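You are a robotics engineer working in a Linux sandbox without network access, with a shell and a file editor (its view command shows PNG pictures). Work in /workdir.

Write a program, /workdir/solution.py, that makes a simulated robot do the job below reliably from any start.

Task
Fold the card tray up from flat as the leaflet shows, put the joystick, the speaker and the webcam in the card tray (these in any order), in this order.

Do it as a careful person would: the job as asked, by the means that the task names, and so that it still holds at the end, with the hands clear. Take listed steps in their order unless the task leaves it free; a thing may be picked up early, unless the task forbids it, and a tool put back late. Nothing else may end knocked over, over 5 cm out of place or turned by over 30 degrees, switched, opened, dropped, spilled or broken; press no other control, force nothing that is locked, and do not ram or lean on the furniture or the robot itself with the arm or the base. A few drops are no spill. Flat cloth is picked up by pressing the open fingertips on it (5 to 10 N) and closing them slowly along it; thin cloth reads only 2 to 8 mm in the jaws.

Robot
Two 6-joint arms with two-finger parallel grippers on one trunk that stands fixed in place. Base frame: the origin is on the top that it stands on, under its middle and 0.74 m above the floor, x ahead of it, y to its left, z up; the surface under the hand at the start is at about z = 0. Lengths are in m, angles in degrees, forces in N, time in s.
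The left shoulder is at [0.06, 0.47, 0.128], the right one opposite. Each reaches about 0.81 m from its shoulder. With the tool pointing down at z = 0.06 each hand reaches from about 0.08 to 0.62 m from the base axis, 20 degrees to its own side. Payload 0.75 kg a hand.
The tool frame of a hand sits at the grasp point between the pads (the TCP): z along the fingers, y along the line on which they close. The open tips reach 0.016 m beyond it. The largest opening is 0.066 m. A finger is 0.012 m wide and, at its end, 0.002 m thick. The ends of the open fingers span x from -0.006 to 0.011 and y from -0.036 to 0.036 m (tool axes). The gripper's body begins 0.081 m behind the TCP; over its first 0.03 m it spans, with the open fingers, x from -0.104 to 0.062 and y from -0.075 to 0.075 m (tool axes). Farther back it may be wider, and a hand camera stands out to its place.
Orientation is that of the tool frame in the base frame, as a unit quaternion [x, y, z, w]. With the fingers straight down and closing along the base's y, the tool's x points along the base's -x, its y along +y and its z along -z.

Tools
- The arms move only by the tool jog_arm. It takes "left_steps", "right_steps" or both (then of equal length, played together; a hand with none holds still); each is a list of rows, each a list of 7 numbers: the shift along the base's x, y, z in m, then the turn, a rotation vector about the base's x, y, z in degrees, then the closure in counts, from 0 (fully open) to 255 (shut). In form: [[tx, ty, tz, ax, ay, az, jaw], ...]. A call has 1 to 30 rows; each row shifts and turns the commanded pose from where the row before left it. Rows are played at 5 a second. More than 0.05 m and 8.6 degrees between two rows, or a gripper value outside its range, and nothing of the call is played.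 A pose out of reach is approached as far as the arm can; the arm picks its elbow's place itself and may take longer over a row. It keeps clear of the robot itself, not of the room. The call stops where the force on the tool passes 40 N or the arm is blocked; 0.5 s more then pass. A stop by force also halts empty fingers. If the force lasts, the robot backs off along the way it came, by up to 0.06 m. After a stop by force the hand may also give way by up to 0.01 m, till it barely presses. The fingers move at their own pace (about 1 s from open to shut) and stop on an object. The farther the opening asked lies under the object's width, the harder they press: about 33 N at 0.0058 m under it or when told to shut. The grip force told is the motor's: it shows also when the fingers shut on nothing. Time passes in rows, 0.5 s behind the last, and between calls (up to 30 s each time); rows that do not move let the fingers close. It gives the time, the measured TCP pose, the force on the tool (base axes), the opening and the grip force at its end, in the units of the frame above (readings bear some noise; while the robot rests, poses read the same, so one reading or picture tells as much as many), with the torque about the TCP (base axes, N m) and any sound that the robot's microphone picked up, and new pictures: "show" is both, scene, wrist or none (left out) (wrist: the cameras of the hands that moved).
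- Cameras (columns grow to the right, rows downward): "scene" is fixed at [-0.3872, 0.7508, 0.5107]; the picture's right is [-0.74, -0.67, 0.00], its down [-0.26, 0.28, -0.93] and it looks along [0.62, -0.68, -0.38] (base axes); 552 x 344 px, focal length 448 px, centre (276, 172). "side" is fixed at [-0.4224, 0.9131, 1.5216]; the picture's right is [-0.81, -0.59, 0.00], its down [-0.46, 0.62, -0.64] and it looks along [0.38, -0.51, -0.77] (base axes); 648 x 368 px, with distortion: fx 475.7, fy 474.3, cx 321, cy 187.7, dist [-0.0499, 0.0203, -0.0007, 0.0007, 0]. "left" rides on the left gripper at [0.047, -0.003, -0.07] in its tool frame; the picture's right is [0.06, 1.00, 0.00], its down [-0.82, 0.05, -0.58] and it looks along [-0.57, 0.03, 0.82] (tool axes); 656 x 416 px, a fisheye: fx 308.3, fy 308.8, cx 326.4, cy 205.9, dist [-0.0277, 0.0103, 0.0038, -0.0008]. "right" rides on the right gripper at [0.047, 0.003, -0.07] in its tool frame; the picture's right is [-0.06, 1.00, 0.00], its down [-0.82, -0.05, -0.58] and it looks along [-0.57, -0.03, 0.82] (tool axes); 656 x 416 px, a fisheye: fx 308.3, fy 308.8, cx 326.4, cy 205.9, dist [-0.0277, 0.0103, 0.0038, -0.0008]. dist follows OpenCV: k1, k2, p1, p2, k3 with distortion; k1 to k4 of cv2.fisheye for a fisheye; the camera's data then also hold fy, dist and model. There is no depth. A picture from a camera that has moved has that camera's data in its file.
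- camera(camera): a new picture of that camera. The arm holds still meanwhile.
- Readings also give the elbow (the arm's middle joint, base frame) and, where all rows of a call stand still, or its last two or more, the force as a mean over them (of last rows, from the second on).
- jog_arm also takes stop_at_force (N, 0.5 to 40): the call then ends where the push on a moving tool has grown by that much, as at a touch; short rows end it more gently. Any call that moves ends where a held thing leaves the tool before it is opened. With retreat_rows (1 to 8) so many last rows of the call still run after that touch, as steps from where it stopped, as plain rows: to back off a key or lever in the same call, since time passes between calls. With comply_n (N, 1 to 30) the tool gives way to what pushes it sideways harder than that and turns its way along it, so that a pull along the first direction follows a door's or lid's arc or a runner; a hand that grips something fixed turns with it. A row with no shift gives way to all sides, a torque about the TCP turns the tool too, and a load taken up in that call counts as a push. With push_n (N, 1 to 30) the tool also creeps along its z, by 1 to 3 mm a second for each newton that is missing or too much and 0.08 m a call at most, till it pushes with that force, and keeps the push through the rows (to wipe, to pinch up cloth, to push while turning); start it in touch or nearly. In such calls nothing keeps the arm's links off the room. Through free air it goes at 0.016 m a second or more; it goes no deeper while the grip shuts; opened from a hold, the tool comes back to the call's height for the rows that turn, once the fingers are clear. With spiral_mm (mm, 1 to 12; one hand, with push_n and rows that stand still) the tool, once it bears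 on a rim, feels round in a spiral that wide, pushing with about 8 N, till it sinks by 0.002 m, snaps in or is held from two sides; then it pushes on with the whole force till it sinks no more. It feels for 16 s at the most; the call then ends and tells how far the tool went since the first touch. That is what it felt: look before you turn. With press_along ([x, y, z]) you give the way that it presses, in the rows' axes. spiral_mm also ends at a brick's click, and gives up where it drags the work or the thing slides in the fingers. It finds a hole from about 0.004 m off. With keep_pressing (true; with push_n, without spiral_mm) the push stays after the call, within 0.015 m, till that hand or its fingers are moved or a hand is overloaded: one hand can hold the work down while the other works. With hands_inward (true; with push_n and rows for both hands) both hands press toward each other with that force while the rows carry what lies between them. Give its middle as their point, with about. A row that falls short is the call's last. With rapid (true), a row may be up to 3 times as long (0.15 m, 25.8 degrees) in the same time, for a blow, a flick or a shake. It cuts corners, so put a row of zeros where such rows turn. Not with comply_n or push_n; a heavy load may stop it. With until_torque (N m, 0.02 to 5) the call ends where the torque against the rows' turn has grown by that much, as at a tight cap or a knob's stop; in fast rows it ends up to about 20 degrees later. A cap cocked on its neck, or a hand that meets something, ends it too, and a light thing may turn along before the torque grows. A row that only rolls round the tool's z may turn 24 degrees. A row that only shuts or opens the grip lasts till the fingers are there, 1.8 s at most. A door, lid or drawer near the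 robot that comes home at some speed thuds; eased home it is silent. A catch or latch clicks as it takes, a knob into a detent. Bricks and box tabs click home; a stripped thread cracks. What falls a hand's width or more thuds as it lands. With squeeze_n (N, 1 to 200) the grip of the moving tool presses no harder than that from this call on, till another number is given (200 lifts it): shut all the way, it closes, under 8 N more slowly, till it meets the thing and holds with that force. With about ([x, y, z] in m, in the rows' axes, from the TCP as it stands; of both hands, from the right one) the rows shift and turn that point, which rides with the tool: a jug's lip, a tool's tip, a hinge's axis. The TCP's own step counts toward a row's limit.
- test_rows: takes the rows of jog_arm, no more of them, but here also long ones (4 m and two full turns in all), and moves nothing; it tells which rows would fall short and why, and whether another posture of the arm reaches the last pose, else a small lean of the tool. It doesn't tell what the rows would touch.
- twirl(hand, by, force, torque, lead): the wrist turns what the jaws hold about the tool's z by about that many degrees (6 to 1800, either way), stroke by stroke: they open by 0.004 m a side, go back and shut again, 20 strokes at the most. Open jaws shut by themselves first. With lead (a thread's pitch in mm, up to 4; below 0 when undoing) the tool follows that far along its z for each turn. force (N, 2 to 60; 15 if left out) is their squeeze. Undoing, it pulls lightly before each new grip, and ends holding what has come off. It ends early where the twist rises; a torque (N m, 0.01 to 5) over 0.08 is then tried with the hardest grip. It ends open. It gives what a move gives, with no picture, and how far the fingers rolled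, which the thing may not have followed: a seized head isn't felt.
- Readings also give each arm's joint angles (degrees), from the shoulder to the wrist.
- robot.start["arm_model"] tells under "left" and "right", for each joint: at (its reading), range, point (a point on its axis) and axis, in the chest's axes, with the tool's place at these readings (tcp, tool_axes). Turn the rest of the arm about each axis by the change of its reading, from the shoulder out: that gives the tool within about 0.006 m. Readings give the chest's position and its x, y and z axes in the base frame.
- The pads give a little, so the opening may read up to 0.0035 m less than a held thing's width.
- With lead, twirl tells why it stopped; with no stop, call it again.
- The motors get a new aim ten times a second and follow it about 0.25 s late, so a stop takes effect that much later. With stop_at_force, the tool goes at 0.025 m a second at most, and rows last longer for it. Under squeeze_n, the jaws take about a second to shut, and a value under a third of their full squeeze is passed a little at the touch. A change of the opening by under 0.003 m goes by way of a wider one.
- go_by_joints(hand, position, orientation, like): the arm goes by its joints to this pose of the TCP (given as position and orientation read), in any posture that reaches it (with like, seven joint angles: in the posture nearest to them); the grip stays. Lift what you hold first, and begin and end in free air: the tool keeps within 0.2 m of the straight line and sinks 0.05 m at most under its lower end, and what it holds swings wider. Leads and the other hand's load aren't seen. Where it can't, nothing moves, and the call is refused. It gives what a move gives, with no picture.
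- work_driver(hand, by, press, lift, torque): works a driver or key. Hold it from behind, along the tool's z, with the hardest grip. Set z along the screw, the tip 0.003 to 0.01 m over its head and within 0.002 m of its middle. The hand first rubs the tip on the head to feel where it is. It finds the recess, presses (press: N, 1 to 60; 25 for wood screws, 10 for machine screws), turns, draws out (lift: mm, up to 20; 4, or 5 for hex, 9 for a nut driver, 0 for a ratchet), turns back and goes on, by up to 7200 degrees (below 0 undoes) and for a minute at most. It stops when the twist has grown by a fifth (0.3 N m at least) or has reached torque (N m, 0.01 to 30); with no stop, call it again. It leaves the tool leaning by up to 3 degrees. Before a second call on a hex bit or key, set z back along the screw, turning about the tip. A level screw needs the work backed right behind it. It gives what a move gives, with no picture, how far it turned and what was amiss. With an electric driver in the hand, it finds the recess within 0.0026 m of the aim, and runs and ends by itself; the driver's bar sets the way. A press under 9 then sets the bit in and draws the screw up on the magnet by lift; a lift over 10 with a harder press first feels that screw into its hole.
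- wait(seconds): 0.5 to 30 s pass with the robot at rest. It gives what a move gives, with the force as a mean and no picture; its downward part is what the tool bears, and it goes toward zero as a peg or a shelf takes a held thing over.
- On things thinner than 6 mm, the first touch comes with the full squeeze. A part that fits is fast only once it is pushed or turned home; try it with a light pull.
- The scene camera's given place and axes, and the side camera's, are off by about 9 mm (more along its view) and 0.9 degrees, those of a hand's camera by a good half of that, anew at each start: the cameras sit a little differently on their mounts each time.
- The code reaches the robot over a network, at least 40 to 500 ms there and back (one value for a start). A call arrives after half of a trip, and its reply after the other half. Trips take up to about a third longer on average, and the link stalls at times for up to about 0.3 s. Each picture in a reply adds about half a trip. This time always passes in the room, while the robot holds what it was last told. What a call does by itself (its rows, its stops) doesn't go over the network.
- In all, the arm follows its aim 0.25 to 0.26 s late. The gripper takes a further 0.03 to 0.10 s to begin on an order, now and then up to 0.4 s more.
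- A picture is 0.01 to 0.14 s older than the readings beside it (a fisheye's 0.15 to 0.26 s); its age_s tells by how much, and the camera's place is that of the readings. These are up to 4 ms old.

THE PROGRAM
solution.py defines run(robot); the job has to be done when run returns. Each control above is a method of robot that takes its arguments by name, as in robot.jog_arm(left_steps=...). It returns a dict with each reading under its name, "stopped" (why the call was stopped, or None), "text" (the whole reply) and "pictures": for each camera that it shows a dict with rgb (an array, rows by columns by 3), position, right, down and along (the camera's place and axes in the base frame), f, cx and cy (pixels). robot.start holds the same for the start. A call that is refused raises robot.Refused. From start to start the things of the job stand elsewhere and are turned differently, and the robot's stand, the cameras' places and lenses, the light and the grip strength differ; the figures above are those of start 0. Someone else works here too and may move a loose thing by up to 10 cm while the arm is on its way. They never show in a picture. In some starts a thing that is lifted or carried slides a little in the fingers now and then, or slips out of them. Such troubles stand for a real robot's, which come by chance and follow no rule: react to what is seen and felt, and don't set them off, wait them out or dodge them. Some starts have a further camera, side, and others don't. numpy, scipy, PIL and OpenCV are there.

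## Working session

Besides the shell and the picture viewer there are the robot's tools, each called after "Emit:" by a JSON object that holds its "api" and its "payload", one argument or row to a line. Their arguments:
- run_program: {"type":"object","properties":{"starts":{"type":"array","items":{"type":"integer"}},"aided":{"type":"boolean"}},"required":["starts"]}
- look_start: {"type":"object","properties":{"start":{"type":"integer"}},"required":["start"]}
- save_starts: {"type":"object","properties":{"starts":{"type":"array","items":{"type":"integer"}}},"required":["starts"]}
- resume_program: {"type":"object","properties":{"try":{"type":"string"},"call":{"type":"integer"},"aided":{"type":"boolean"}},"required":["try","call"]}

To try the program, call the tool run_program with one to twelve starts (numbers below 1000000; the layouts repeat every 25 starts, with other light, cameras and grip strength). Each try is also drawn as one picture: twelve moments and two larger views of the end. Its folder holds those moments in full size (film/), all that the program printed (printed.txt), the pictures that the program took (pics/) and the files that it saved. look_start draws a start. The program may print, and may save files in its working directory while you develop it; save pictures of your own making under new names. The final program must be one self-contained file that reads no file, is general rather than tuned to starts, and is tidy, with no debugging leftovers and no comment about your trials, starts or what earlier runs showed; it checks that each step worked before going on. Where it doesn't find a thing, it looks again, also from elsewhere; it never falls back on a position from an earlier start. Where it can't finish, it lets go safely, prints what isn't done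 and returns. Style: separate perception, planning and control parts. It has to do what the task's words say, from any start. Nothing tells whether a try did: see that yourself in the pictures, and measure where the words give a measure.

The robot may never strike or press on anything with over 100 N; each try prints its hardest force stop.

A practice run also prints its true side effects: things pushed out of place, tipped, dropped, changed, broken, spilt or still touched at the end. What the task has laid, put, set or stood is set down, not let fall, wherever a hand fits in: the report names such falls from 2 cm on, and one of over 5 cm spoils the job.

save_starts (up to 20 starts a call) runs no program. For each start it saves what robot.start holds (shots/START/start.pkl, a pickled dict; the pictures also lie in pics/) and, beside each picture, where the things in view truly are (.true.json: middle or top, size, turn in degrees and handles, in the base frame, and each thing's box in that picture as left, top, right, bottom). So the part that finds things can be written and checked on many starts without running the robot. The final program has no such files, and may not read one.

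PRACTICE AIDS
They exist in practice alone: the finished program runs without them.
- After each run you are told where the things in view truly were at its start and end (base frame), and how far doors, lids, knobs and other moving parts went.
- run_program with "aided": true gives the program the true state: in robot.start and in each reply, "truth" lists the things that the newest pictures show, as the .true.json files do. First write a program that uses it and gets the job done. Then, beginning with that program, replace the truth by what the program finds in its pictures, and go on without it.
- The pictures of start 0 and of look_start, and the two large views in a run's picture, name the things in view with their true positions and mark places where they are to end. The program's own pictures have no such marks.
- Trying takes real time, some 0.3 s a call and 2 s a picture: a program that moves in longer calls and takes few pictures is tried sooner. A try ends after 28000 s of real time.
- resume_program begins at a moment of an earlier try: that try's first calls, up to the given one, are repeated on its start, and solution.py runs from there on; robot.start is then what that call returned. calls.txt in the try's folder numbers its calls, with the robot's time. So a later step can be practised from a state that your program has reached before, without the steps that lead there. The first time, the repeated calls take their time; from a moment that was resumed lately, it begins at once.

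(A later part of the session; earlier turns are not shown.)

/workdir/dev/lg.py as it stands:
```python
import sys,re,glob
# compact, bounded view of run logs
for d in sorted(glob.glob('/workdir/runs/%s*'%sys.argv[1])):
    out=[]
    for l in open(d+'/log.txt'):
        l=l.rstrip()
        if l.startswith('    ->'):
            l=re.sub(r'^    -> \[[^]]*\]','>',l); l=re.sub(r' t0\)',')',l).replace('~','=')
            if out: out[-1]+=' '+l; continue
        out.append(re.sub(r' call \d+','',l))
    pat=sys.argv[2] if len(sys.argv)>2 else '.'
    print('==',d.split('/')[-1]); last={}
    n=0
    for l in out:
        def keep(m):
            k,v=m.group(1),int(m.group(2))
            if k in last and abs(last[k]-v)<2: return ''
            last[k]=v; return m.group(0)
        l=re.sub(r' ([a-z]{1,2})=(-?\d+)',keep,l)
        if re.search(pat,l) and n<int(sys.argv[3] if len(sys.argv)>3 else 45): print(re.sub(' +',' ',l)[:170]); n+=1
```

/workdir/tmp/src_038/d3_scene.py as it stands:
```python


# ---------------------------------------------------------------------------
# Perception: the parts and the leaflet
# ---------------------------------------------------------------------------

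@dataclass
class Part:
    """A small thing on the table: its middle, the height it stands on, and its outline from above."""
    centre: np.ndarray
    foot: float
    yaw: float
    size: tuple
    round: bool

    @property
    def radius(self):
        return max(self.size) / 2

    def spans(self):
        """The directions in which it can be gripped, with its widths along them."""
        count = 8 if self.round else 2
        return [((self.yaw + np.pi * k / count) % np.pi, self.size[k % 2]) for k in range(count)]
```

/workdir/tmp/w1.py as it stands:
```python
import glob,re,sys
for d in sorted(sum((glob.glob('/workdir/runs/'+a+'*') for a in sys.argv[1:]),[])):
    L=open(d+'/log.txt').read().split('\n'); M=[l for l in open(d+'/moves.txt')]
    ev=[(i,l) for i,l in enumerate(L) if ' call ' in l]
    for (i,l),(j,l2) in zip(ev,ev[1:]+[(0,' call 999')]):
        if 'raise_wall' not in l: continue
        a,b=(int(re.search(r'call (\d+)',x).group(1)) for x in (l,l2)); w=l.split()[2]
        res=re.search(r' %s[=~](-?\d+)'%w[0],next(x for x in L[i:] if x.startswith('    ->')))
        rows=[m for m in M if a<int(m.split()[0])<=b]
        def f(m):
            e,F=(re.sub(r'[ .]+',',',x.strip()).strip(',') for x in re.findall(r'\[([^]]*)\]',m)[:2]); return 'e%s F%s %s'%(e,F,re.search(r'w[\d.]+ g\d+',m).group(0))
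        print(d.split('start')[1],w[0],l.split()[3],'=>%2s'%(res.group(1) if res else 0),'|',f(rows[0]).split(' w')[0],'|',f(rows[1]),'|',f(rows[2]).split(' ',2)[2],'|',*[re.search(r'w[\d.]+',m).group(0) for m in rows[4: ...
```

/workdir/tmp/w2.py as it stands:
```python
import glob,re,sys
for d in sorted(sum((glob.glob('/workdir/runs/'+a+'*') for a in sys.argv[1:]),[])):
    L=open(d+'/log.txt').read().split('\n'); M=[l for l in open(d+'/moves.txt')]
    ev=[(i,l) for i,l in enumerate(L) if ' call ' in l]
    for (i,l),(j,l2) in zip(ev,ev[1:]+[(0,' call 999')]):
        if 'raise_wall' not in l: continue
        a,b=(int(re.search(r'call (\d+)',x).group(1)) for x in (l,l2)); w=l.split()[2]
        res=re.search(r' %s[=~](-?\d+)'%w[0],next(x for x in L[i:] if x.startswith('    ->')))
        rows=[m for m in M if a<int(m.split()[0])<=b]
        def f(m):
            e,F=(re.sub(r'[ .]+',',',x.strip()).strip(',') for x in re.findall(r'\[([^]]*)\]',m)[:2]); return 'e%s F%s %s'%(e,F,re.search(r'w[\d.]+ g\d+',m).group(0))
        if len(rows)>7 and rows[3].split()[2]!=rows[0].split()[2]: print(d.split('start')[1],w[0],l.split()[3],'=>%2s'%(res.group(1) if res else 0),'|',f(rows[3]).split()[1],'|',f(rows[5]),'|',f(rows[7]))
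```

```bash
cd /workdir && python3 tmp/w1.py 052; python3 tmp/w2.py 052 | sort -k2,2 -s; python3 dev/lg.py 052 'trouble|flap [a-z]+ [1-9]' | cut -c1-110
```

```text
106 b 0 =>16 | e-1,-0,-0 F2,-2,20 | e-0,0,-0 F3,-5,14 w63.1 g7 | w62.6 g7 | w60.7 w50.2
106 f 0 =>18 | e1,-1,1 F-2,-3,21 | e-1,-1,1 F-1,4,21 w64.3 g5 | w62.8 g7 | w58.9 w55.1
108 b 0 =>14 | e1,0,-1 F2,-2,18 | e0,1,-0 F5,-6,9 w61.1 g9 | w60.3 g6 | w59.3 w48.3
108 f 0 =>19 | e0,0,-0 F0,1,18 | e0,0,-0 F-1,4,18 w61.5 g4 | w61.3 g6 | w62.0 w51.7
110 b 0 => 0 | e-0,0,0 F3,-4,24 | e0,1,-0 F4,-6,11 w62.3 g7 | w53.5 g0 |
110 b 1 => 3 | e-1,0,-0 F2,-1,18 | e-0,1,-0 F5,-8,9 w59.4 g7 | w59.6 g8 | w57.7 w44.2
110 b 2 =>15 | e-2,3,1 F-2,2,24 | e2,3,0 F4,-5,11 w59.3 g6 | w59.1 g5 | w57.1 w46.5
110 f 0 => 0 | e1,-1,2 F-3,-10,19 | e-0,-1,2 F-2,-11,18 w62.0 g8 | w62.0 g7 | w57.5
110 f 1 => 0 | e-2,-0,2 F0,9,22 | e-1,-0,2 F-2,-12,19 w57.5 g8 | w51.3 g0 |
110 f 2 => 0 | e-3,0,2 F1,-0,20 | e-3,0,2 F-1,-9,18 w59.1 g7 | w59.2 g7 | w59.4 w47.8
110 f 3 => 0 | e-3,0,2 F-1,1,20 | e-2,1,2 F-2,-12,18 w56.9 g10 | w50.5 g0 |
113 b 0 => 0 | e0,-0,-0 F3,-4,18 | e-0,1,-0 F5,-7,9 w61.2 g7 | w53.6 g0 |
113 b 1 => 0 | e0,1,-0 F3,-5,19 | e0,1,-0 F3,-3,11 w58.1 g7 | w53.1 g0 | w57.0 w42.6
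113 b 2 => 0 | e1,0,-0 F-0,-2,20 | e1,0,0 F6,-7,9 w60.3 g6 | w56.4 g0 | w52.3 w40.2
113 b 3 => 0 | e1,1,-0 F-1,2,22 | e-3,1,-0 F1,-3,13 w52.5 g2 | w51.7 g0 |
113 f 0 =>18 | e0,-1,-1 F-1,-2,20 | e0,-0,-1 F-0,1,18 w61.6 g5 | w61.5 g4 | w59.8 w54.1
122 b 0 => 0 | e-1,0,-0 F1,1,22 | e-0,1,0 F3,-3,12 w62.1 g4 | w55.3 g0 |
122 b 1 => 0 | e-0,-1,0 F2,0,17 | e-0,-1,0 F5,-7,10 w58.1 g6 | w50.7 g0 |
122 b 2 => 0 | e-0,1,0 F0,-3,21 | e3,2,0 F8,-6,11 w59.7 g5 | w59.2 g5 | w63.1 w45.5
122 b 3 => 0 | e-2,-0,-0 F3,-5,20 | e-1,0,0 F3,-6,9 w61.6 g4 | w53.0 g1 |
122 f 0 => 0 | e-0,-0,0 F2,-6,19 | e-3,-0,0 F-2,2,21 w60.7 g6 | w60.6 g6 | w61.7
122 f 1 => 0 | e1,-1,0 F-0,1,20 | e0,-1,0 F-1,0,20 w59.4 g8 | w59.5 g8 | w60.0
122 f 2 => 0 | e2,-1,1 F2,-0,22 | e-3,-0,1 F-2,-1,20 w58.6 g6 | w58.4 g5 |
122 f 3 => 0 | e-0,-2,1 F-2,-11,21 | e0,-1,0 F-1,-12,18 w59.4 g9 | w55.6 g0 |
124 b 0 => 0 | e-1,-1,0 F3,-5,18 | e-1,-0,0 F4,-5,9 w62.6 g8 | w53.2 g0 |
124 b 1 =>15 | e-0,2,0 F3,-4,19 | e-0,2,0 F4,-6,10 w58.8 g8 | w58.8 g8 | w58.2 w48.0
124 f 0 =>15 | e-0,-1,-0 F1,9,22 | e-0,-1,-0 F-2,-6,19 w60.8 g8 | w60.7 g8 | w61.6 w53.8
106 b 0 =>16 | F1,-2,20 | e-1,-2,0 F5,11,13 w60.7 g11 | e5,-4,-1 F2,-5,21 w50.2 g6
108 b 0 =>14 | F1,4,21 | e-0,-2,1 F3,9,14 w59.3 g10 | e5,-6,-1 F0,-3,21 w48.3 g7
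110 b 1 => 3 | F1,4,21 | e-1,-1,0 F-3,-6,20 w57.4 g10 | e3,-4,-2 F-1,-10,23 w44.2 g0
110 b 2 =>15 | F4,12,16 | e0,-4,0 F-2,-8,22 w55.0 g9 | e6,-5,-1 F2,-5,21 w46.5 g3
113 b 1 => 0 | F1,6,18 | e0,-4,0 F-3,-7,24 w56.4 g12 | e-3,-5,-2 F-3,-5,23 w42.6 g0
113 b 2 => 0 | F2,5,23 | e-6,1,0 F-2,2,22 w54.8 g0 | e-9,1,-2 F-3,-3,22 w40.2 g0
122 b 2 => 0 | F2,4,17 | e-1,-3,-0 F6,12,14 w61.1 g9 | e-4,-5,-3 F-1,-7,22 w45.5 g0
124 b 1 =>15 | F2,10,19 | e-0,-2,-0 F-2,-2,20 w57.7 g11 | e6,-6,-2 F3,-2,19 w48.0 g7
106 f 0 =>18 | F1,-1,12 | e-1,1,-1 F2,3,14 w58.9 g11 | e0,1,0 F-8,7,29 w55.1 g10
108 f 0 =>19 | F-1,-0,17 | e1,1,1 F-6,18,21 w62.0 g10 | e-1,2,-0 F-2,1,19 w51.7 g8
110 f 2 => 0 | F-11,6,23 | e-0,1,0 F-1,-6,11 w59.4 g10 | e3,0,-2 F-6,-0,12 w47.8 g0
113 f 0 =>18 | F3,0,21 | e0,0,1 F0,1,20 w59.8 g12 | e-0,2,0 F-8,-4,21 w54.1 g7
124 f 0 =>15 | F-0,-7,10 | e2,0,0 F-4,-4,21 w61.6 g12 | e2,0,1 F-7,8,28 w53.8 g9
== 052_start106
== 052_start108
== 052_start110
trouble: left hand out of reach, approached as far as the arm can: row 1 (row 1: the arm can't take that pose 
== 052_start113
== 052_start122
trouble: left hand out of reach, approached as far as the arm can: row 1 (row 1: the arm can't take that pose 
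trouble: left hand out of reach, approached as far as the arm can: row 5 (row 5: the arm can't take that pose 
trouble: left hand out of reach, approached as far as the arm can: row 4 (row 4: the arm would meet the robot'
trouble: left hand out of reach, approached as far as the arm can: row 4 (row 4: the arm would meet the robot'
== 052_start124
trouble: stopped in row 2 (left hand): the force on the tool passed its limit at 44 N (the readings are from a
```

```bash
cd /workdir && for s in 113 122 110 124; do grep -a -A1 "raise_wall back\|slide" runs/052_start$s/log.txt | grep -ao "raise_wall back .\|slide\|] ([-0-9]* [-0-9]* . y[-0-9]*" | head -10 | tr '\n' ' '; echo; done; sed "s/^        print(d.split.*/        print(d.split('start')[1],w[0],l.split()[3],f(rows[2]),end=' ; ') if w=='back' else 0/" tmp/w1.py > tmp/w3.py; python3 tmp/w3.py 052; echo; grep -a -B2 "trouble" runs/052_start124/log.txt | cut -c1-80
```

```text
raise_wall back 0 ] (153 88 1 y1 raise_wall back 1 ] (153 89 1 y1 raise_wall back 2 ] (155 90 1 y1 slide ] (138 101 1 y2 raise_wall back 3 ] (138 102 1 y2 
slide ] (131 89 1 y0 raise_wall back 0 ] (131 89 1 y0 raise_wall back 1 ] (129 90 1 y0 raise_wall back 2 ] (131 90 1 y-1 raise_wall back 3 ] (131 91 1 y-1 
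raise_wall back 0 ] (141 35 1 y0 raise_wall back 1 ] (142 37 1 y-3 raise_wall back 2 ] (141 40 1 y-5 slide ] (137 67 1 y-4 slide ] (147 170 1 y3 
raise_wall back 0 ] (129 79 1 y2 raise_wall back 1 ] (125 79 1 y0 slide ] (125 102 1 y1 slide ] (150 168 1 y5 slide ] (151 180 1 y6 
106 b 0 e-0,0,-0 F4,-6,12 w62.6 g7 ; 108 b 0 e0,1,-0 F6,-6,9 w60.3 g6 ; 110 b 0 e-4,1,-0 F2,-3,10 w53.5 g0 ; 110 b 1 e-1,1,-0 F5,-9,10 w59.6 g8 ; 110 b 2 e2,3,-0 F5,-8,11 w59.1 g5 ; 113 b 0 e-4,0,-0 F1,-3,12 w53.6 g0 ; 113 b 1 e-2,1,-0 F6,-3,14 w53.1 g0 ; 113 b 2 e-2,1,-0 F2,-3,10 w56.4 g0 ; 113 b 3 e-3,1,-0 F1,-5,12 w51.7 g0 ; 122 b 0 e-4,1,-0 F2,-4,16 w55.3 g0 ; 122 b 1 e-4,-1,0 F3,-7,9 w50.7 g0 ; 122 b 2 e3,2,-0 F6,-6,11 w59.2 g5 ; 122 b 3 e-5,0,-0 F2,-4,13 w53.0 g1 ; 124 b 0 e-5,-0,-0 F2,-6,11 w53.2 g0 ; 124 b 1 e-0,2,0 F4,-4,14 w58.8 g8 ; 
166 raise_wall front 0 call 58 v33
  >> stopped in row 2 (left hand): the force on the tool passed its limit at 44 
trouble: stopped in row 2 (left hand): the force on the tool passed its limit at
```

```bash
cd /workdir; ls; wc -l src/*; cat b.sh; diff -r tmp/src_051 src
```

```text
__pycache__
b.sh
dev
pics
runs
shots
solution.py
src
start0
tmp
   86 src/a_base.py
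   70 src/b2_arm.py
   78 src/b_card.py
   79 src/c_picture.py
  114 src/d2_read.py
  134 src/d3_scene.py
  277 src/d_fit.py
  223 src/e_rig.py
  554 src/f_plan.py
  432 src/g_job.py
 2047 total
#!/bin/bash
cd /workdir; touch src/d2_read.py; cat src/a_base.py src/b_card.py src/b2_arm.py src/c_picture.py src/d_fit.py src/d2_read.py src/d3_scene.py src/f_plan.py src/e_rig.py src/g_job.py dev/h.py "$@" > solution.py; python3 -m py_compile solution.py; date
diff -r tmp/src_051/f_plan.py src/f_plan.py
105c105
<     def __init__(self, section, length, inset, roll=0.0):
---
>     def __init__(self, section, length, inset, roll, creep=0.0):
106a107
>         self.creep = creep      # how far the inner finger slides toward the crease for each degree of roll
118c119
<         return Pinch(self.section, self.length, min(self.inset, width / MM + 1.5 - self.length), self.roll)
---
>         return Pinch(self.section, self.length, min(self.inset, width / MM + 1.5 - self.length), self.roll, self.creep)
128c129
<         return replace(step, opening=step.opening - self.BITE * MM)
---
>         return replace(step, opening=step.opening - (self.BITE + self.creep * roll) * MM)
131c132,135
<         return [self.hold(r, force) for r in np.linspace(self.roll, roll, int(np.ceil((roll - self.roll) / 2.5)) + 1)[1:]]
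---
>         """Slowly while the outer finger bears on the table, so that it closes on the edge before it leaves it."""
>         slow = np.arange(self.roll, max(self.roll, 1) + 0.01, 0.25)
>         fast = np.linspace(slow[-1], roll, int(np.ceil((roll - slow[-1]) / 2.5)) + 1)
>         return [self.hold(r, force) for r in (*slow[1:], *fast[1:])]
142c146
<     inset, roll, taking_roll = ((16.3, -1.5, 1), (13.5, -2.3, -0.5), (11, -0.8, 2), (15, -3.2, 0.3))[attempt % 4]
---
>     inset, roll, taking_roll = ((15, -1.1, 1), (12, -0.5, 0), (15, -1.8, 2), (13, 0.1, 0.5))[attempt % 4]
144c148
<             OTHER[first]: Pinch(wall_section(card, wall, OTHER[first], 75, 32), 47.2, 14, taking_roll)}
---
>             OTHER[first]: Pinch(wall_section(card, wall, OTHER[first], 75, 32), 47.2, 14, taking_roll, 0.1 * (wall == 'back'))}
148c152
<     return Pinch(end_section(card, end, 142.7), 50.7, 12.8, (-1.5, -2.3, -0.8)[attempt % 3])
---
>     return Pinch(end_section(card, end, 142.7), 50.7, 12.8, (-1.1, -0.5, -1.8)[attempt % 3])
diff -r tmp/src_051/g_job.py src/g_job.py
160c160
<             self.go(taker, second.lift(30, 14), squeeze=12, rest=8)
---
>             self.go(taker, second.lift(30, force - 3), squeeze=12, rest=8)
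```

```bash
cd /workdir; cat src/g_job.py
```

```text
# ---------------------------------------------------------------------------
# Control: folding the tray
# ---------------------------------------------------------------------------

def survey(rig, attempt):
    """Finds the flat card and calibrates the arms on it, then finds the leaflet."""
    rig.move({hand: [Step(rest_pose(hand), FULL_OPENING)] for hand in HANDS}, squeeze=FULL_SQUEEZE)
    for hand in HANDS:
        rig.anchor(hand, rest_pose(hand))
    rig.move({hand: [Step(pose(hand_axes(hand), (0.16, SIGN[hand] * 0.19, 0.18 + 0.025 * attempt)))] for hand in HANDS},
             rest=3, show=True)
    views = [rig.view(hand) for hand in HANDS]
    card = search_card(views[attempt % 2], Card(np.array([0.18, 0.03, 0.0])), 0.16, 45)
    for poses in zip(*(survey_poses(hand, card.place) for hand in HANDS)):
        rig.move({hand: [Step(T)] for hand, T in zip(HANDS, poses)}, rest=3, show=True)
        views += [rig.view(hand) for hand in HANDS]
    sightings = []
    for view in views:
        fit = fit_card([view], card, np.full(15, 1e-6), np.r_[[0.02] * 3, [0.08] * 3], (45, 30, 16, 8, 4, 3))
        if fit.matched > 50:
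            sightings.append((view, fit.matches[0]))
    if min(sum(view.hand == hand for view, _ in sightings) for hand in HANDS) < 4:
        raise Failure('the flat card is not in sight')
    models, place, misfit = calibrate(rig.arms, sightings, card.place)
    if misfit > 1.2 + 0.4 * attempt:
        raise Failure('the views of the flat card do not agree')
    for hand, arm in rig.arms.items():
        arm.offsets, arm.mount = models[hand]
        arm.aim = arm.tool
    card = Card(place)
    leaflet = find_leaflet([replace(view, camera=rig.arms[view.hand].camera_at(view.joints)) for view in views], card)
    return card, Room({hand: arm.shoulder for hand, arm in rig.arms.items()}, leaflet, card)


class Folder:
    """Looks at the card, makes the next move that the leaflet asks for, and looks again."""
    MOST_TRIES = 8
    EXTREMES = {'raise_wall': wall_extremes, 'fold_wall': wall_extremes, 'fold_ears': ear_extremes,
                'raise_flap': pinch_extremes, 'stand_flap': flap_extremes, 'pack': packing_extremes}

    def __init__(self, rig, card, room):
        self.rig, self.card, self.room = rig, card, room
        self.tries, self.troubles = Counter(), Counter()
        self.swept, self.latched = set(), set()

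    def fold(self):
        self.inspect()
        while move := next_move(self.card, self.latched):
            name, part = move
            if self.tries[move] >= self.MOST_TRIES:
                raise Failure(f'could not {name.replace("_", " the ")} ({part})')
            try:
                self.make_room(name, part)
                getattr(self, name)(part, self.tries[move])
            except Failure as trouble:
                print(f'{name} {part}: {trouble}')
                self.troubles[move] += 1
                self.rig.recover()
            self.tries[move] += 1
            self.inspect(part)

    def go(self, hand, steps, **how):
        self.rig.move({hand: steps}, **how)

    def park(self, *hands, attempt=0, show=False):
        ways = {hand: [Step(), rise(self.rig.arms[hand].aim), Step(overview_pose(hand, self.card, attempt), OPEN * MM)]
                for hand in hands}
        self.rig.move(ways, squeeze=FULL_SQUEEZE, rest=2 * show, show=show)

    def inspect(self, part=None):
        """Reads the card from above with both hands, from other places if need be."""
        for attempt in range(4):
            try:
                if self.rig.adrift:
                    self.park(*HANDS, attempt=attempt)
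                    self.rig.anchor_adrift()
                self.park(*HANDS, attempt=attempt, show=True)
                card = read_card([self.rig.view(hand) for hand in HANDS], self.card, part)
            except Failure as trouble:
                print(f'looking at the card: {trouble}')
                if self.rig.adrift:
                    self.rig.recover()
            else:
                self.card = card.bent({ear: min(card.angle(ear), 0) for ear in EARS if ear not in self.swept})
                return
        raise GiveUp('the card cannot be made out')

    def sight(self, hand, step=None):
        """Finds the card anew in the picture of a hand near its work, which cancels that arm's errors there."""
        if step:
            self.go(hand, [step], squeeze=FULL_SQUEEZE, rest=2, show=True)
        self.card = refit_card(self.rig.view(hand), self.card)
        return self.card

    def hold_floor(self, hand, **how):
        self.go(hand, press_down(hand, self.card, **how), squeeze=FULL_SQUEEZE)

    def make_room(self, name, part):
        for _ in range(3 if name in self.EXTREMES else 0):
            needed = ROOM_NEEDED + 6 * MM * self.troubles[name, part]
            place = self.room.better_place(self.card, self.EXTREMES[name](self.card, part), needed)
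            if place is None:
                return
            self.slide(place)

    def grip_wall(self, hand, wall):
        self.go(hand, [wall_grip(self.card, wall, hand, 85, opening=44 * MM), wall_grip(self.card, wall, hand, speed=0.1)],
                squeeze=FULL_SQUEEZE)
        self.go(hand, [Step(opening=0.0)], squeeze=14, rest=4)

    def straighten(self, hand, wall):
        """Sets a long wall upright, which lowers its ears to where a flap can pass over them."""
        self.grip_wall(hand, wall)
        self.go(hand, [Step(opening=30 * MM, rows=3), wall_grip(self.card, wall, hand, 85)], squeeze=FULL_SQUEEZE)
        self.card = self.card.bent({wall: 86})

    def slide(self, place):
        """Moves the card over the table: by its back wall once that stands, else under two fingertips."""
        hand = 'left' if self.card.place[1] + place[1] > 0.04 else 'right'
        goal = Card(place, self.card.angles)
        aside = {OTHER[hand]: [Step(overview_pose(OTHER[hand], goal), speed=0.08)]}
        if self.card.angle('back') > WALL_GRIPS:
            self.grip_wall(hand, 'back')
            self.rig.move({hand: [wall_grip(goal, 'back', hand, speed=0.06)], **aside}, rest=1)
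            self.rig.settle([hand], 1.5 * MM, 1)
            self.go(hand, [Step(opening=30 * MM, rows=3)], squeeze=FULL_SQUEEZE)
        else:
            self.hold_floor(hand, force=11)
            drag = np.r_[unit(place[:2] - self.card.place[:2] + 1e-6) * 7, -11]
            self.rig.move({hand: [Step(push=drag), Step(press_pose(hand, goal), push=drag, speed=0.05)], **aside}, rest=1)
        self.card = goal
        self.inspect()

    def pinch(self, hand, pinch, force, squeeze):
        self.go(hand, pinch.land(force))
        self.go(hand, [pinch.hold(pinch.roll, force, rows=3)], squeeze=squeeze, rest=3)

    def raise_wall(self, wall, attempt):
        """The upright hand lifts the edge a little; the tilted one, which has room to roll, takes it over."""
        rig = self.rig
        rig.move({hand: [pinch.over(SAFE_HEIGHT), pinch.over(55)]
                  for hand, pinch in wall_pinches(self.card, wall, attempt).items()},
                 squeeze=FULL_SQUEEZE, rest=2, show=True)
        pinches = {hand: wall_pinches(self.sight(hand), wall, attempt)[hand] for hand in wall_pinches(self.card, wall)}
        (starter, first), (taker, second) = pinches.items()
        rig.move({hand: [pinch.over(9.5, speed=0.06)] for hand, pinch in pinches.items()}, rest=1)
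        rig.settle(HANDS, 1.2 * MM, 2)
        self.pinch(starter, first, 18, 7)
        self.go(starter, first.lift(3.5, 18), rest=1)
        holds = first.holds(rig.arms[starter].width)
        if holds:
            force = 23 if wall == 'back' else 17
            self.pinch(taker, second, force, 12)
            second = second.slid_to(rig.arms[taker].width)
            self.go(taker, [second.hold(second.roll, force)], rest=2)
        self.go(starter, first.let_go(3.5, rig.arms[starter].width), squeeze=FULL_SQUEEZE)
        if holds:
            self.go(taker, second.lift(30, force - 3), squeeze=12, rest=8)
            self.go(taker, second.let_go(30, rig.arms[taker].width), squeeze=FULL_SQUEEZE)
            self.card = self.card.bent({wall: 15})

    def fold_wall(self, wall, attempt):
        overfold = {'back': 149, 'front': 144}[wall] + min(attempt, 2) * 4
        push = WallPush(self.card, wall)
        push = WallPush(self.sight(push.hand, push.outside(70)), wall)
        self.hold_floor(OTHER[push.hand], **push.holder)
        self.go(push.hand, push.over(overfold), rest=1)
        aim = overfold
        for _ in range(2):
            aim += np.clip(overfold - push.reached(self.rig.arms[push.hand]), -10, 10)
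            self.go(push.hand, [push.at(aim)], rest=1)
        self.rig.wait(6)
        self.go(push.hand, push.back(overfold))
        self.card = self.card.bent({wall: 85})

    def fold_ears(self, end, attempt):
        walls = [wall for wall in WALL_SIGN if self.card.angle(f'{end} {wall}') < EAR_IN + 6]
        self.sight(end, EarPush(self.card, end, walls[0]).above())
        self.hold_floor(OTHER[end], **EarPush.HOLDER)
        for wall in walls:
            if wall != walls[0]:
                self.sight(end, EarPush(self.card, end, wall).above())
            push = EarPush(self.card, end, wall)
            self.swept.add(f'{end} {wall}')
            self.go(end, push.over())
            self.rig.wait(5)
            self.go(end, push.back())
            self.card = self.card.bent({f'{end} {wall}': 80})

    def bend_flap(self, end, *angles):
        self.card = self.card.bent(flap_angles(end, angles))

    def raise_flap(self, end, attempt):
        roll = 26 if ears_in(self.card, end) else 34 + 3 * (self.card.angle(f'{end} inner') > 4)
        pinch = flap_pinch(self.sight(end, flap_pinch(self.card, end).over(55)), end, attempt)
        self.go(end, [pinch.over(9, speed=0.06)], rest=1)
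        self.rig.settle([end], 1.2 * MM, 2)
        self.pinch(end, pinch, 18, 7)
        self.go(end, pinch.lift(roll, 18), rest=8)
        self.go(end, pinch.let_go(roll, self.rig.arms[end].width), squeeze=FULL_SQUEEZE)
        self.bend_flap(end, 0, 1, 11)

    def stand_flap(self, end, attempt):
        flap = Flap(self.card, end)
        if flap.edge[1] < (12 if attempt > 1 else EDGE_RAISED - 2) and not flap.creased:
            self.raise_flap(end, attempt)
        flap = Flap(self.sight(end, Flap(self.card, end).above()), end)
        self.hold_floor(OTHER[end], **Flap.HOLDER)
        self.go(end, flap.carry(min(attempt, 3)))
        self.rig.wait(2)
        self.go(end, flap.leave())
        self.bend_flap(end, 45, flap.top + 3, flap.inner + 3)

    def crease_flap(self, end, attempt):
        flap = Flap(self.sight(end, Flap(self.card, end).straddle(62)), end)
        self.go(end, [flap.straddle(62), flap.straddle(15, speed=0.06), flap.straddle(0, speed=0.04)], rest=1)
        self.rig.settle([end], 1 * MM, 2)
        self.go(end, [Step(opening=0.0)], squeeze=25, rest=6)
        self.go(end, flap.crease(), rest=1)
        self.rig.wait(3)
        self.go(end, flap.release(), squeeze=FULL_SQUEEZE)
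        self.bend_flap(end, 38, 44, 10)

    def tuck_flap(self, end, attempt):
        self.latched.discard(end)
        flap = Flap(self.card, end)
        if attempt % 3 == 2 and flap.outer + flap.fold < 125:
            return self.crease_flap(end, attempt)
        if not Flap(self.card, OTHER[end]).closed:
            for wall in WALL_SIGN:
                self.straighten(OTHER[end], wall)
        flap = Flap(self.sight(end, Flap(self.card, end).before_tuck(40)), end)
        self.hold_floor(OTHER[end], **Flap.HOLDER)
        self.go(end, flap.stand())
        self.park(OTHER[end])
        self.go(end, flap.roll_down(), rest=1)
        if flap.section.tip(self.rig.arms[end], INNER)[1] > 41:
            raise Failure('the inner wall did not go down')
        self.latch(end, flap)

    def seat_flap(self, end, attempt):
        flap = Flap(self.sight(end, Flap(self.card, end).over_end()), end)
        self.go(end, [flap.over_end()])
        self.latch(end, flap)

    def latch(self, end, flap):
        """Clamps the inner wall to the outer one and presses both down, till the tabs click into their slots."""
        clicks = self.rig.clicks
        try:
            self.go(end, flap.lower())
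            self.go(end, [flap.clamp(rows=4)], squeeze=FULL_SQUEEZE, rest=4)
            self.go(end, [flap.clamp(11, push=-Z * 22, rows=4)], squeeze=14, rest=6)
            self.go(end, [Step(rows=2)] + flap.unclamp(), squeeze=FULL_SQUEEZE, rest=2)
            self.bend_flap(end, 89.5, 88, 92)
            self.go(end, [rise(self.rig.arms[end].aim)])
            self.sight(end, on_end_wall(self.card, end, 45))
            self.go(end, [on_end_wall(self.card, end, 5, speed=0.1), on_end_wall(self.card, end, speed=0.03),
                          Step(push=-Z * 25, rows=4)], rest=6)
        finally:
            if self.rig.clicks > clicks:
                self.latched.add(end)


# ---------------------------------------------------------------------------
# Control: packing the parts
# ---------------------------------------------------------------------------

class Packer:
    """Puts the parts into the folded tray with the right hand, one by one, looking before and after each."""
    MOST_TRIES = 12

    def __init__(self, rig, folder):
        self.rig, self.folder, self.arm = rig, folder, rig.arms['right']
        self.missing = set(PART_NAMES)
        self.tries = Counter()

    @property
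    def card(self):
        return self.folder.card

    def pack(self):
        for _ in range(self.MOST_TRIES):
            try:
                self.folder.make_room('pack', 'right')
                seen, spot = self.look_inside()
                if not self.missing:
                    return
                self.move_part(self.look_outside(seen), spot)
            except Failure as trouble:
                print(f'packing: {trouble}')
                self.rig.recover()
                self.folder.inspect()
        raise Failure('too many tries')

    def go(self, steps, **how):
        self.rig.move({'right': steps}, **how)

    def look(self, steps):
        self.go(steps, squeeze=FULL_SQUEEZE, rest=3, show=True)
        return self.rig.view('right')

    def look_from(self, T):
        return self.look([rise(self.arm.aim), Step(T, OPEN * MM)])

    def in_tray(self, part):
        return beyond_tray(self.card, [part.centre])[0] < 0

    def look_inside(self):
        """Notes which parts are missing from the tray. Returns the parts in view and a free spot for the next."""
        if not np.allclose(self.rig.arms['left'].aim, WATCH_POSE):
            self.rig.move({'left': [Step(WATCH_POSE, OPEN * MM)]})
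        view = self.look_from(over_tray(self.card))
        self.folder.card = refit_card(view, self.card)
        top = TopView(view)
        seen = list(top.parts().values())
        self.missing = set(PART_NAMES) - {part.look.name for part in seen if self.in_tray(part) and self.tries[part.look.name]}
        return seen, free_spot(self.card, top.litter(self.card))

    def look_outside(self, seen):
        """The missing parts, sought from place to place till each of them has been seen standing upright."""
        parts = {}
        for T in search_poses():
            with suppress(Failure):
                seen = seen + list(TopView(self.look_from(T)).parts().values())
            parts = {part.look.name: part for part in sorted(seen, key=lambda part: part.likeness - part.look.likeness)
                     if part.look.name in self.missing and not self.in_tray(part)}
            if sum(part.look in UPRIGHT for part in parts.values()) == len(self.missing):
                break
        if not parts:
            raise Failure('no part is in sight')
        return parts

    def move_part(self, parts, spot):
        name = min(parts, key=lambda name: (self.tries[name], -np.linalg.norm(parts[name].centre - self.arm.shoulder[:2])))
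        self.tries[name] += 1
        part, grip = self.approach(parts.pop(name), parts.values(), spot)
        self.go([grip.at(part.centre, GRIP_HEIGHT, speed=0.05)], rest=1)
        if apply(self.arm.tool, TIP)[2] > (GRIP_HEIGHT + 7) * MM:
            raise Failure(f'the fingers did not get down beside the {name}')
        self.go([Step(opening=0.0)], squeeze=22, rest=6)
        placing = grip.in_tray(self.card, spot, self.arm.shoulder)
        try:
            self.carry(carry_way(grip, placing, part.centre, spot))
            self.check_tray()
        except Failure:
            self.rig.anchor_adrift()
            self.carry([grip.at(part.centre, CARRY_HEIGHT, speed=0.08)])
            self.set_down(grip, part.centre, GRIP_HEIGHT - 1)
            raise
        self.set_down(placing, spot, SET_HEIGHT)

    def approach(self, part, others, spot):
        """Comes to a halt just over a part, following it if it has been moved meanwhile."""
        for _ in range(4):
            grip = self.choose_grip(part, others, spot)
            view = self.look([grip.at(part.centre, 75, opening=grip.opening), grip.at(part.centre, HOVER_HEIGHT, speed=0.1)])
            seen = TopView(view).parts(lenience=0.06 * min(self.tries[part.look.name], 3)).get(part.look.name)
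            if seen is None:
                break
            turned = min(((line - grip.yaw + np.pi / 2) % np.pi - np.pi / 2
                          for line, width in seen.spans() if width < grip.opening - 12 * MM), key=abs, default=np.pi)
            shift, part = np.linalg.norm(seen.centre - part.centre), seen
            if shift < 12 * MM and abs(turned) < np.radians(16):
                grip = replace(grip, yaw=grip.yaw + turned * (not part.look.round))
                self.go([grip.at(part.centre, HOVER_HEIGHT - 4, speed=0.05)], rest=1)
                self.rig.settle(['right'], 1.5 * MM, 2)
                return part, grip
        raise Failure(f'the {part.look.name} is not where it was')

    def choose_grip(self, part, others, spot):
        for grip in grips_for(part, others, self.card, self.folder.room)[:40]:
            way = carry_way(grip, grip.in_tray(self.card, spot, self.arm.shoulder), part.centre, spot)
            if self.rig.can_reach('right', [grip.at(part.centre, 75), grip.at(part.centre, 0, speed=0.06)] + way):
                return grip
        raise Failure(f'the {part.look.name} is out of reach')

    def check_tray(self):
        """The left hand makes sure that the tray has not been moved while the right hand was away."""
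        refit_card(self.rig.view('left'), self.card)

    def carry(self, steps, **how):
        if self.arm.width > 8 * MM:
            self.go(steps, carrying=True, **how)
        if self.arm.width <= 8 * MM:
            raise Failure('the part is not in the hand')

    def set_down(self, grip, point, height):
        self.carry([grip.at(point, height + 10, speed=0.06), grip.at(point, height, speed=0.025)], rest=2)
        self.go([Step(opening=min(OPEN * MM, self.arm.width + 14 * MM), rows=4)], squeeze=FULL_SQUEEZE)
        self.go([grip.at(point, 75, speed=0.08)])


# ---------------------------------------------------------------------------
# Control: the job
# ---------------------------------------------------------------------------

def find_work(rig):
    for attempt in range(4):
        try:
            return survey(rig, attempt)
        except (Failure, rig.robot.Refused) as trouble:
            print(f'looking for the card: {trouble}')
            if rig.adrift:
                rig.recover()
    raise GiveUp('the card cannot be made out')


def withdraw(rig):
    """Takes the hands clear of the work."""
    rig.deadline = np.inf
    for _ in range(2):
        try:
            return rig.move({hand: [rise(arm.aim), Step(rest_pose(hand), FULL_OPENING)] for hand, arm in rig.arms.items()})
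        except Failure:
            rig.recover()


def run(robot):
    rig, packer = Rig(robot), None
    try:
        folder = Folder(rig, *find_work(rig))
        folder.fold()
        packer = Packer(rig, folder)
        packer.pack()
    except (Failure, GiveUp) as reason:
        left = f'not in the tray: {", ".join(sorted(packer.missing))}' if packer else 'the tray is not folded and packed'
        print(f'Not done ({reason}); {left}.')
        rig.deadline = np.inf
        rig.recover()
    withdraw(rig)
```

```bash
cd /workdir; sed -n 1,260p src/f_plan.py
```

```text
# ---------------------------------------------------------------------------
# Planning: the hands' ways. Plain numbers in this part are mm, degrees and N.
# ---------------------------------------------------------------------------

OTHER = {'left': 'right', 'right': 'left'}
INNER, MIDDLE, OUTER = -1, 0, 1     # the finger nearer to the tray's middle, the line between, the farther one
SAFE_HEIGHT = 115
OPEN = 66
WALL_RAISED, WALL_GRIPS, WALL_STANDS, EAR_IN = 9, 60, 72, 66      # the least angles that serve the next move
EDGE_RAISED = 7


@dataclass
class Step:
    """A stretch of a hand's way. What is left out stays as it was, save the push."""
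    pose: np.ndarray = None
    opening: float = None
    push: np.ndarray = None
    speed: float = 0.18
    rows: int = 1


def hand_axes(hand, tilt=0.0, lean=0.0, yaw=0.0):
    """Fingers down and closing along x; tilted to point away from the arm, leant about y, turned about z."""
    s = SIGN[hand]
    return turn(Z, s * yaw) @ turn(X, -s * tilt) @ turn(Y, lean) @ tool_axes(-Z, s * X)


def direction(degrees):
    return np.array([np.cos(np.radians(degrees)), np.sin(np.radians(degrees))])


def rest_pose(hand):
    return pose(hand_axes(hand), (0.16, SIGN[hand] * 0.24, 0.2))


def survey_poses(hand, centre):
    """Poses from which a hand's camera sees the flat card in many ways."""
    near = [((-0.01, 0.11, 0.09), 0, 20, -25), ((0.01, 0.08, 0.12), 32, -14, -20)]
    far = [((0.08, 0.21, 0.12), 24, 0, 30), ((0.02, 0.22, 0.13), 0, -12, 20)]
    stations = [near[0], far[0], near[1], far[1]] if hand == 'left' else [far[0], near[0], far[1], near[1]]
    return [pose(hand_axes(hand, *angles), (centre[0] + x, centre[1] + SIGN[hand] * y, z))
            for (x, y, z), *angles in stations]


def overview_pose(hand, card, attempt=0):
    """A pose over a hand's own end of the card, from which its camera sees all of the card."""
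    x, y, z = ((0, 165, 165), (15, 190, 215), (-15, 175, 135), (0, 230, 250))[attempt]
    return card.frame @ pose(hand_axes(hand), np.array([x, SIGN[hand] * y, z]) * MM)


def rise(tool):
    """Straight up, till the fingertips are above every part of the card."""
    return Step(moved(tool, np.r_[0, 0, max(0, SAFE_HEIGHT * MM - apply(tool, TIP)[2]), 0, 0, 0]), speed=0.12)


def press_pose(hand, card, x=0, y=40, tilt=25, height=0):
    """Both fingertips on the tray's floor, y toward the hand's own end."""
    point = np.array([x, SIGN[hand] * y, 1.5 + height]) * MM
    return card.frame @ tool_at(point, hand_axes(hand, tilt), TIP + X * TIP_HALF_WIDTH)


def press_down(hand, card, opening=50, force=23, **where):
    return [Step(press_pose(hand, card, height=SAFE_HEIGHT, **where), opening * MM),
            Step(press_pose(hand, card, height=10, **where), speed=0.12),
            Step(press_pose(hand, card, **where), speed=0.04), Step(push=-Z * force, rows=2)]


class Section:
    """An upright plane across a crease, along which a hand closes: u runs outward from the crease, z up."""

    def __init__(self, card, origin, outward, axes, tilted=False):
        self.origin = apply(card.frame, np.r_[origin, 0] * MM)
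        self.outward = card.frame[:3, :3] @ outward
        self.axes = card.frame[:3, :3] @ axes
        self.side = np.sign(self.axes[:, 1] @ self.outward)
        self.corner = X * TIP_HALF_WIDTH * tilted

    def step(self, finger, point, roll=0, opening=0, **how):
        """A fingertip to a point (u, z), with the hand rolled toward the tray's middle."""
        place = self.origin + (self.outward * point[0] + Z * point[1]) * MM
        R = turn(np.cross(self.outward, Z), roll) @ self.axes
        return Step(tool_at(place, R, fingertip(finger * self.side, opening * MM) + self.corner), opening * MM, **how)

    def tip(self, arm, finger):
        offset = apply(arm.tool, fingertip(finger * self.side, arm.width) + self.corner) - self.origin
        return np.array([offset @ self.outward, offset[2]]) / MM


def wall_section(card, wall, hand, y, tilt):
    sx = WALL_SIGN[wall]
    return Section(card, (sx * 66, SIGN[hand] * y), X * sx, hand_axes(hand, tilt), True)


def end_section(card, end, y=95.8):
    return Section(card, (0, SIGN[end] * y), Y * SIGN[end], tool_axes(-Z, Y))


class Pinch:
    """Raises a flat panel: one fingertip stands just inside its crease, the other lifts its edge by friction."""
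    BITE = 9    # how much narrower than the panel the fingers are told to close

    def __init__(self, section, length, inset, roll, creep=0.0):
        self.section, self.length, self.inset, self.roll = section, length, inset, roll
        self.creep = creep      # how far the inner finger slides toward the crease for each degree of roll

    def span(self, roll):
        """The opening at which the outer finger still meets the edge."""
        angle = roll + np.degrees(np.arcsin(self.inset / self.length * np.sin(np.radians(roll))))
        return np.linalg.norm(direction(angle) * self.length + (self.inset, 0))

    def holds(self, width):
        return width / MM > self.span(self.roll) - self.BITE + 2.5

    def slid_to(self, width):
        """The same pinch, with the inner finger as near to the crease as the grip's width tells."""
        return Pinch(self.section, self.length, min(self.inset, width / MM + 1.5 - self.length), self.roll, self.creep)

    def over(self, height, **how):
        return self.section.step(INNER, (-self.inset, height), self.roll, OPEN, **how)

    def land(self, force):
        return [self.over(1.5, speed=0.03), Step(push=-Z * force, rows=2)]

    def hold(self, roll, force, rows=1):
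        step = self.section.step(INNER, (-self.inset, 1.5), roll, self.span(roll), push=-Z * force, rows=rows)
        return replace(step, opening=step.opening - (self.BITE + self.creep * roll) * MM)

    def lift(self, roll, force):
        """Slowly while the outer finger bears on the table, so that it closes on the edge before it leaves it."""
        slow = np.arange(self.roll, max(self.roll, 1) + 0.01, 0.25)
        fast = np.linspace(slow[-1], roll, int(np.ceil((roll - slow[-1]) / 2.5)) + 1)
        return [self.hold(r, force) for r in (*slow[1:], *fast[1:])]

    def let_go(self, roll, width):
        opening = min(OPEN, width / MM + 8)
        return [self.section.step(INNER, (-self.inset, z), r, opening, **how)
                for z, r, how in ((2.5, roll, {'rows': 2}), (5, roll, {'rows': 2}), (60, roll * 0.4, {'speed': 0.08}))]


def wall_pinches(card, wall, attempt=0):
    """The upright hand that starts a long wall, and the tilted one that takes it over, with their pinches."""
    first = 'left' if wall == 'back' else 'right'
    inset, roll, taking_roll = ((15, -1.1, 1), (12, -0.5, 0), (15, -1.8, 2), (13, 0.1, 0.5))[attempt % 4]
    return {first: Pinch(wall_section(card, wall, first, 82, 3), 47.2, inset, roll),
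            OTHER[first]: Pinch(wall_section(card, wall, OTHER[first], 75, 32), 47.2, 14, taking_roll, 0.1 * (wall == 'back'))}


def flap_pinch(card, end, attempt=0):
    return Pinch(end_section(card, end, 142.7), 50.7, 12.8, (-1.1, -0.5, -1.8)[attempt % 3])


class WallPush:
    """One hand's outer finger gets under a raised long wall and folds it over; the other holds the floor."""
    OPENING = 45

    def __init__(self, card, wall):
        self.hand = 'right' if wall == 'back' else 'left'
        self.section = wall_section(card, wall, self.hand, 40, 32)
        self.holder = dict(opening=36, x=-WALL_SIGN[wall] * 14, tilt=42)
        self.start = card.angle(wall)

    @staticmethod
    def contact(angle):
        face = direction(angle - 90) * 0.75 + (0, 0.75)
        if angle > 90:
            return face + direction(angle) * 34
        return np.maximum(face + direction(angle) * np.interp(angle, (50, 80), (44.2, 47.2)) - (0, 13), (-99, 3))

    def outside(self, height=3, **how):
        edge = 47.2 * direction(max(0, self.start - 12))[0]
        return self.section.step(OUTER, (edge + 5, height), 0, self.OPENING, **how)

    def at(self, angle):
        return self.section.step(OUTER, self.contact(angle), 0, self.OPENING, speed=0.05)

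    def over(self, angle):
        return [self.outside(speed=0.08)] + [self.at(a) for a in np.linspace(self.start, angle, 17)]

    def back(self, angle):
        return [self.at(a) for a in np.arange(angle - 8, 75, -8)] + [self.section.step(OUTER, (14, 70), 0, self.OPENING)]

    def reached(self, arm):
        u, z = self.section.tip(arm, OUTER)
        return np.degrees(np.arctan2(z - 0.75, u))


class EarPush:
    """A fingertip sweeps an ear inward, low on its outer face, and far enough for it to stay across the end."""
    OVERFOLD = 147
    HOLDER = dict(y=40, tilt=28, force=20)

    def __init__(self, card, end, wall):
        self.card, self.end, self.sx = card, end, WALL_SIGN[wall]
        self.start = min(card.angle(f'{end} {wall}'), 30) - 15
        self.lean = direction(card.angle(wall))[0]

    def at(self, angle, height=None, opening=None, **how):
        height = height or np.interp(angle, (-10, 45), (11, 21)) + 48 * self.lean * direction(np.clip(angle, 0, 90))[1]
        radius, clearance = np.interp(angle, (0, 60), (42, 46)), np.interp(angle, (90, 150), (1, 2.5))
        point = (66 + 21 * self.lean, 93.4) + direction(90 + angle) * radius + direction(angle) * clearance
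        point[1] = point[1] if angle > 0 else 93.4 + np.interp(angle, (-20, 0), (25, 42))
        opening = (opening or np.interp(angle, (88, 112), (30, 4))) * MM
        R = (turn(Y, -self.sx * np.interp(angle, (85, 135), (0, 12)))
             @ hand_axes(self.end, np.interp(angle, (20, 90), (28, 38))))
        tip = fingertip(np.sign(R[0, 1] * self.sx), opening) - X * TIP_HALF_WIDTH
        place = np.r_[point * (self.sx, SIGN[self.end]), height] * MM
        return Step(self.card.frame @ tool_at(place, R, tip), opening, **how)

    def above(self):
        return self.at(self.start, 70)

    def over(self):
        return ([self.above(), Step(rows=2), self.at(self.start, speed=0.08)]
                + [self.at(angle, speed=0.05) for angle in np.linspace(self.start, self.OVERFOLD, 19)[1:]])

    def back(self):
        return ([self.at(angle, opening=4, speed=0.06) for angle in np.arange(self.OVERFOLD - 10, 65, -10)]
                + [self.at(66, 70, 4)])


class Flap:
    """An end flap of outer wall, top and inner wall, and the ways of the hand on its side that fold it."""
    OUTER_WALL, TOP, INNER_WALL = 46.9, 4.7, 46.0
    RAMP = -28      # the roll at which the back of a finger slopes under an edge
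    HOLDER = dict(tilt=26)

    def __init__(self, card, end):
        self.section = end_section(card, end)
        self.outer, self.top, self.inner = (card.angle(f'{end} {part}') for part in ('outer', 'top', 'inner'))
        self.fold = self.top + self.inner

    @property
    def closed(self):
        return self.outer > 78 and self.fold > 125

    @property
    def creased(self):
        return self.fold > 36

    @property
    def edge(self):
        return (direction(self.outer) * self.OUTER_WALL + direction(self.outer + self.top) * self.TOP
                + direction(self.outer + self.fold) * self.INNER_WALL)

    @property
    def tip(self):
        """The part of the flap that lies farthest out."""
        return direction(self.outer) * self.OUTER_WALL if self.creased else self.edge

    def above(self):
        return self.section.step(INNER, (87, 70), -20)

    def outside(self, height, **how):
        return self.section.step(INNER, (self.tip[0] + 10, height), self.RAMP, **how)

    def carry(self, deeper):
        """The shut fingers push under the raised tip and carry it up till the outer wall stands."""
```

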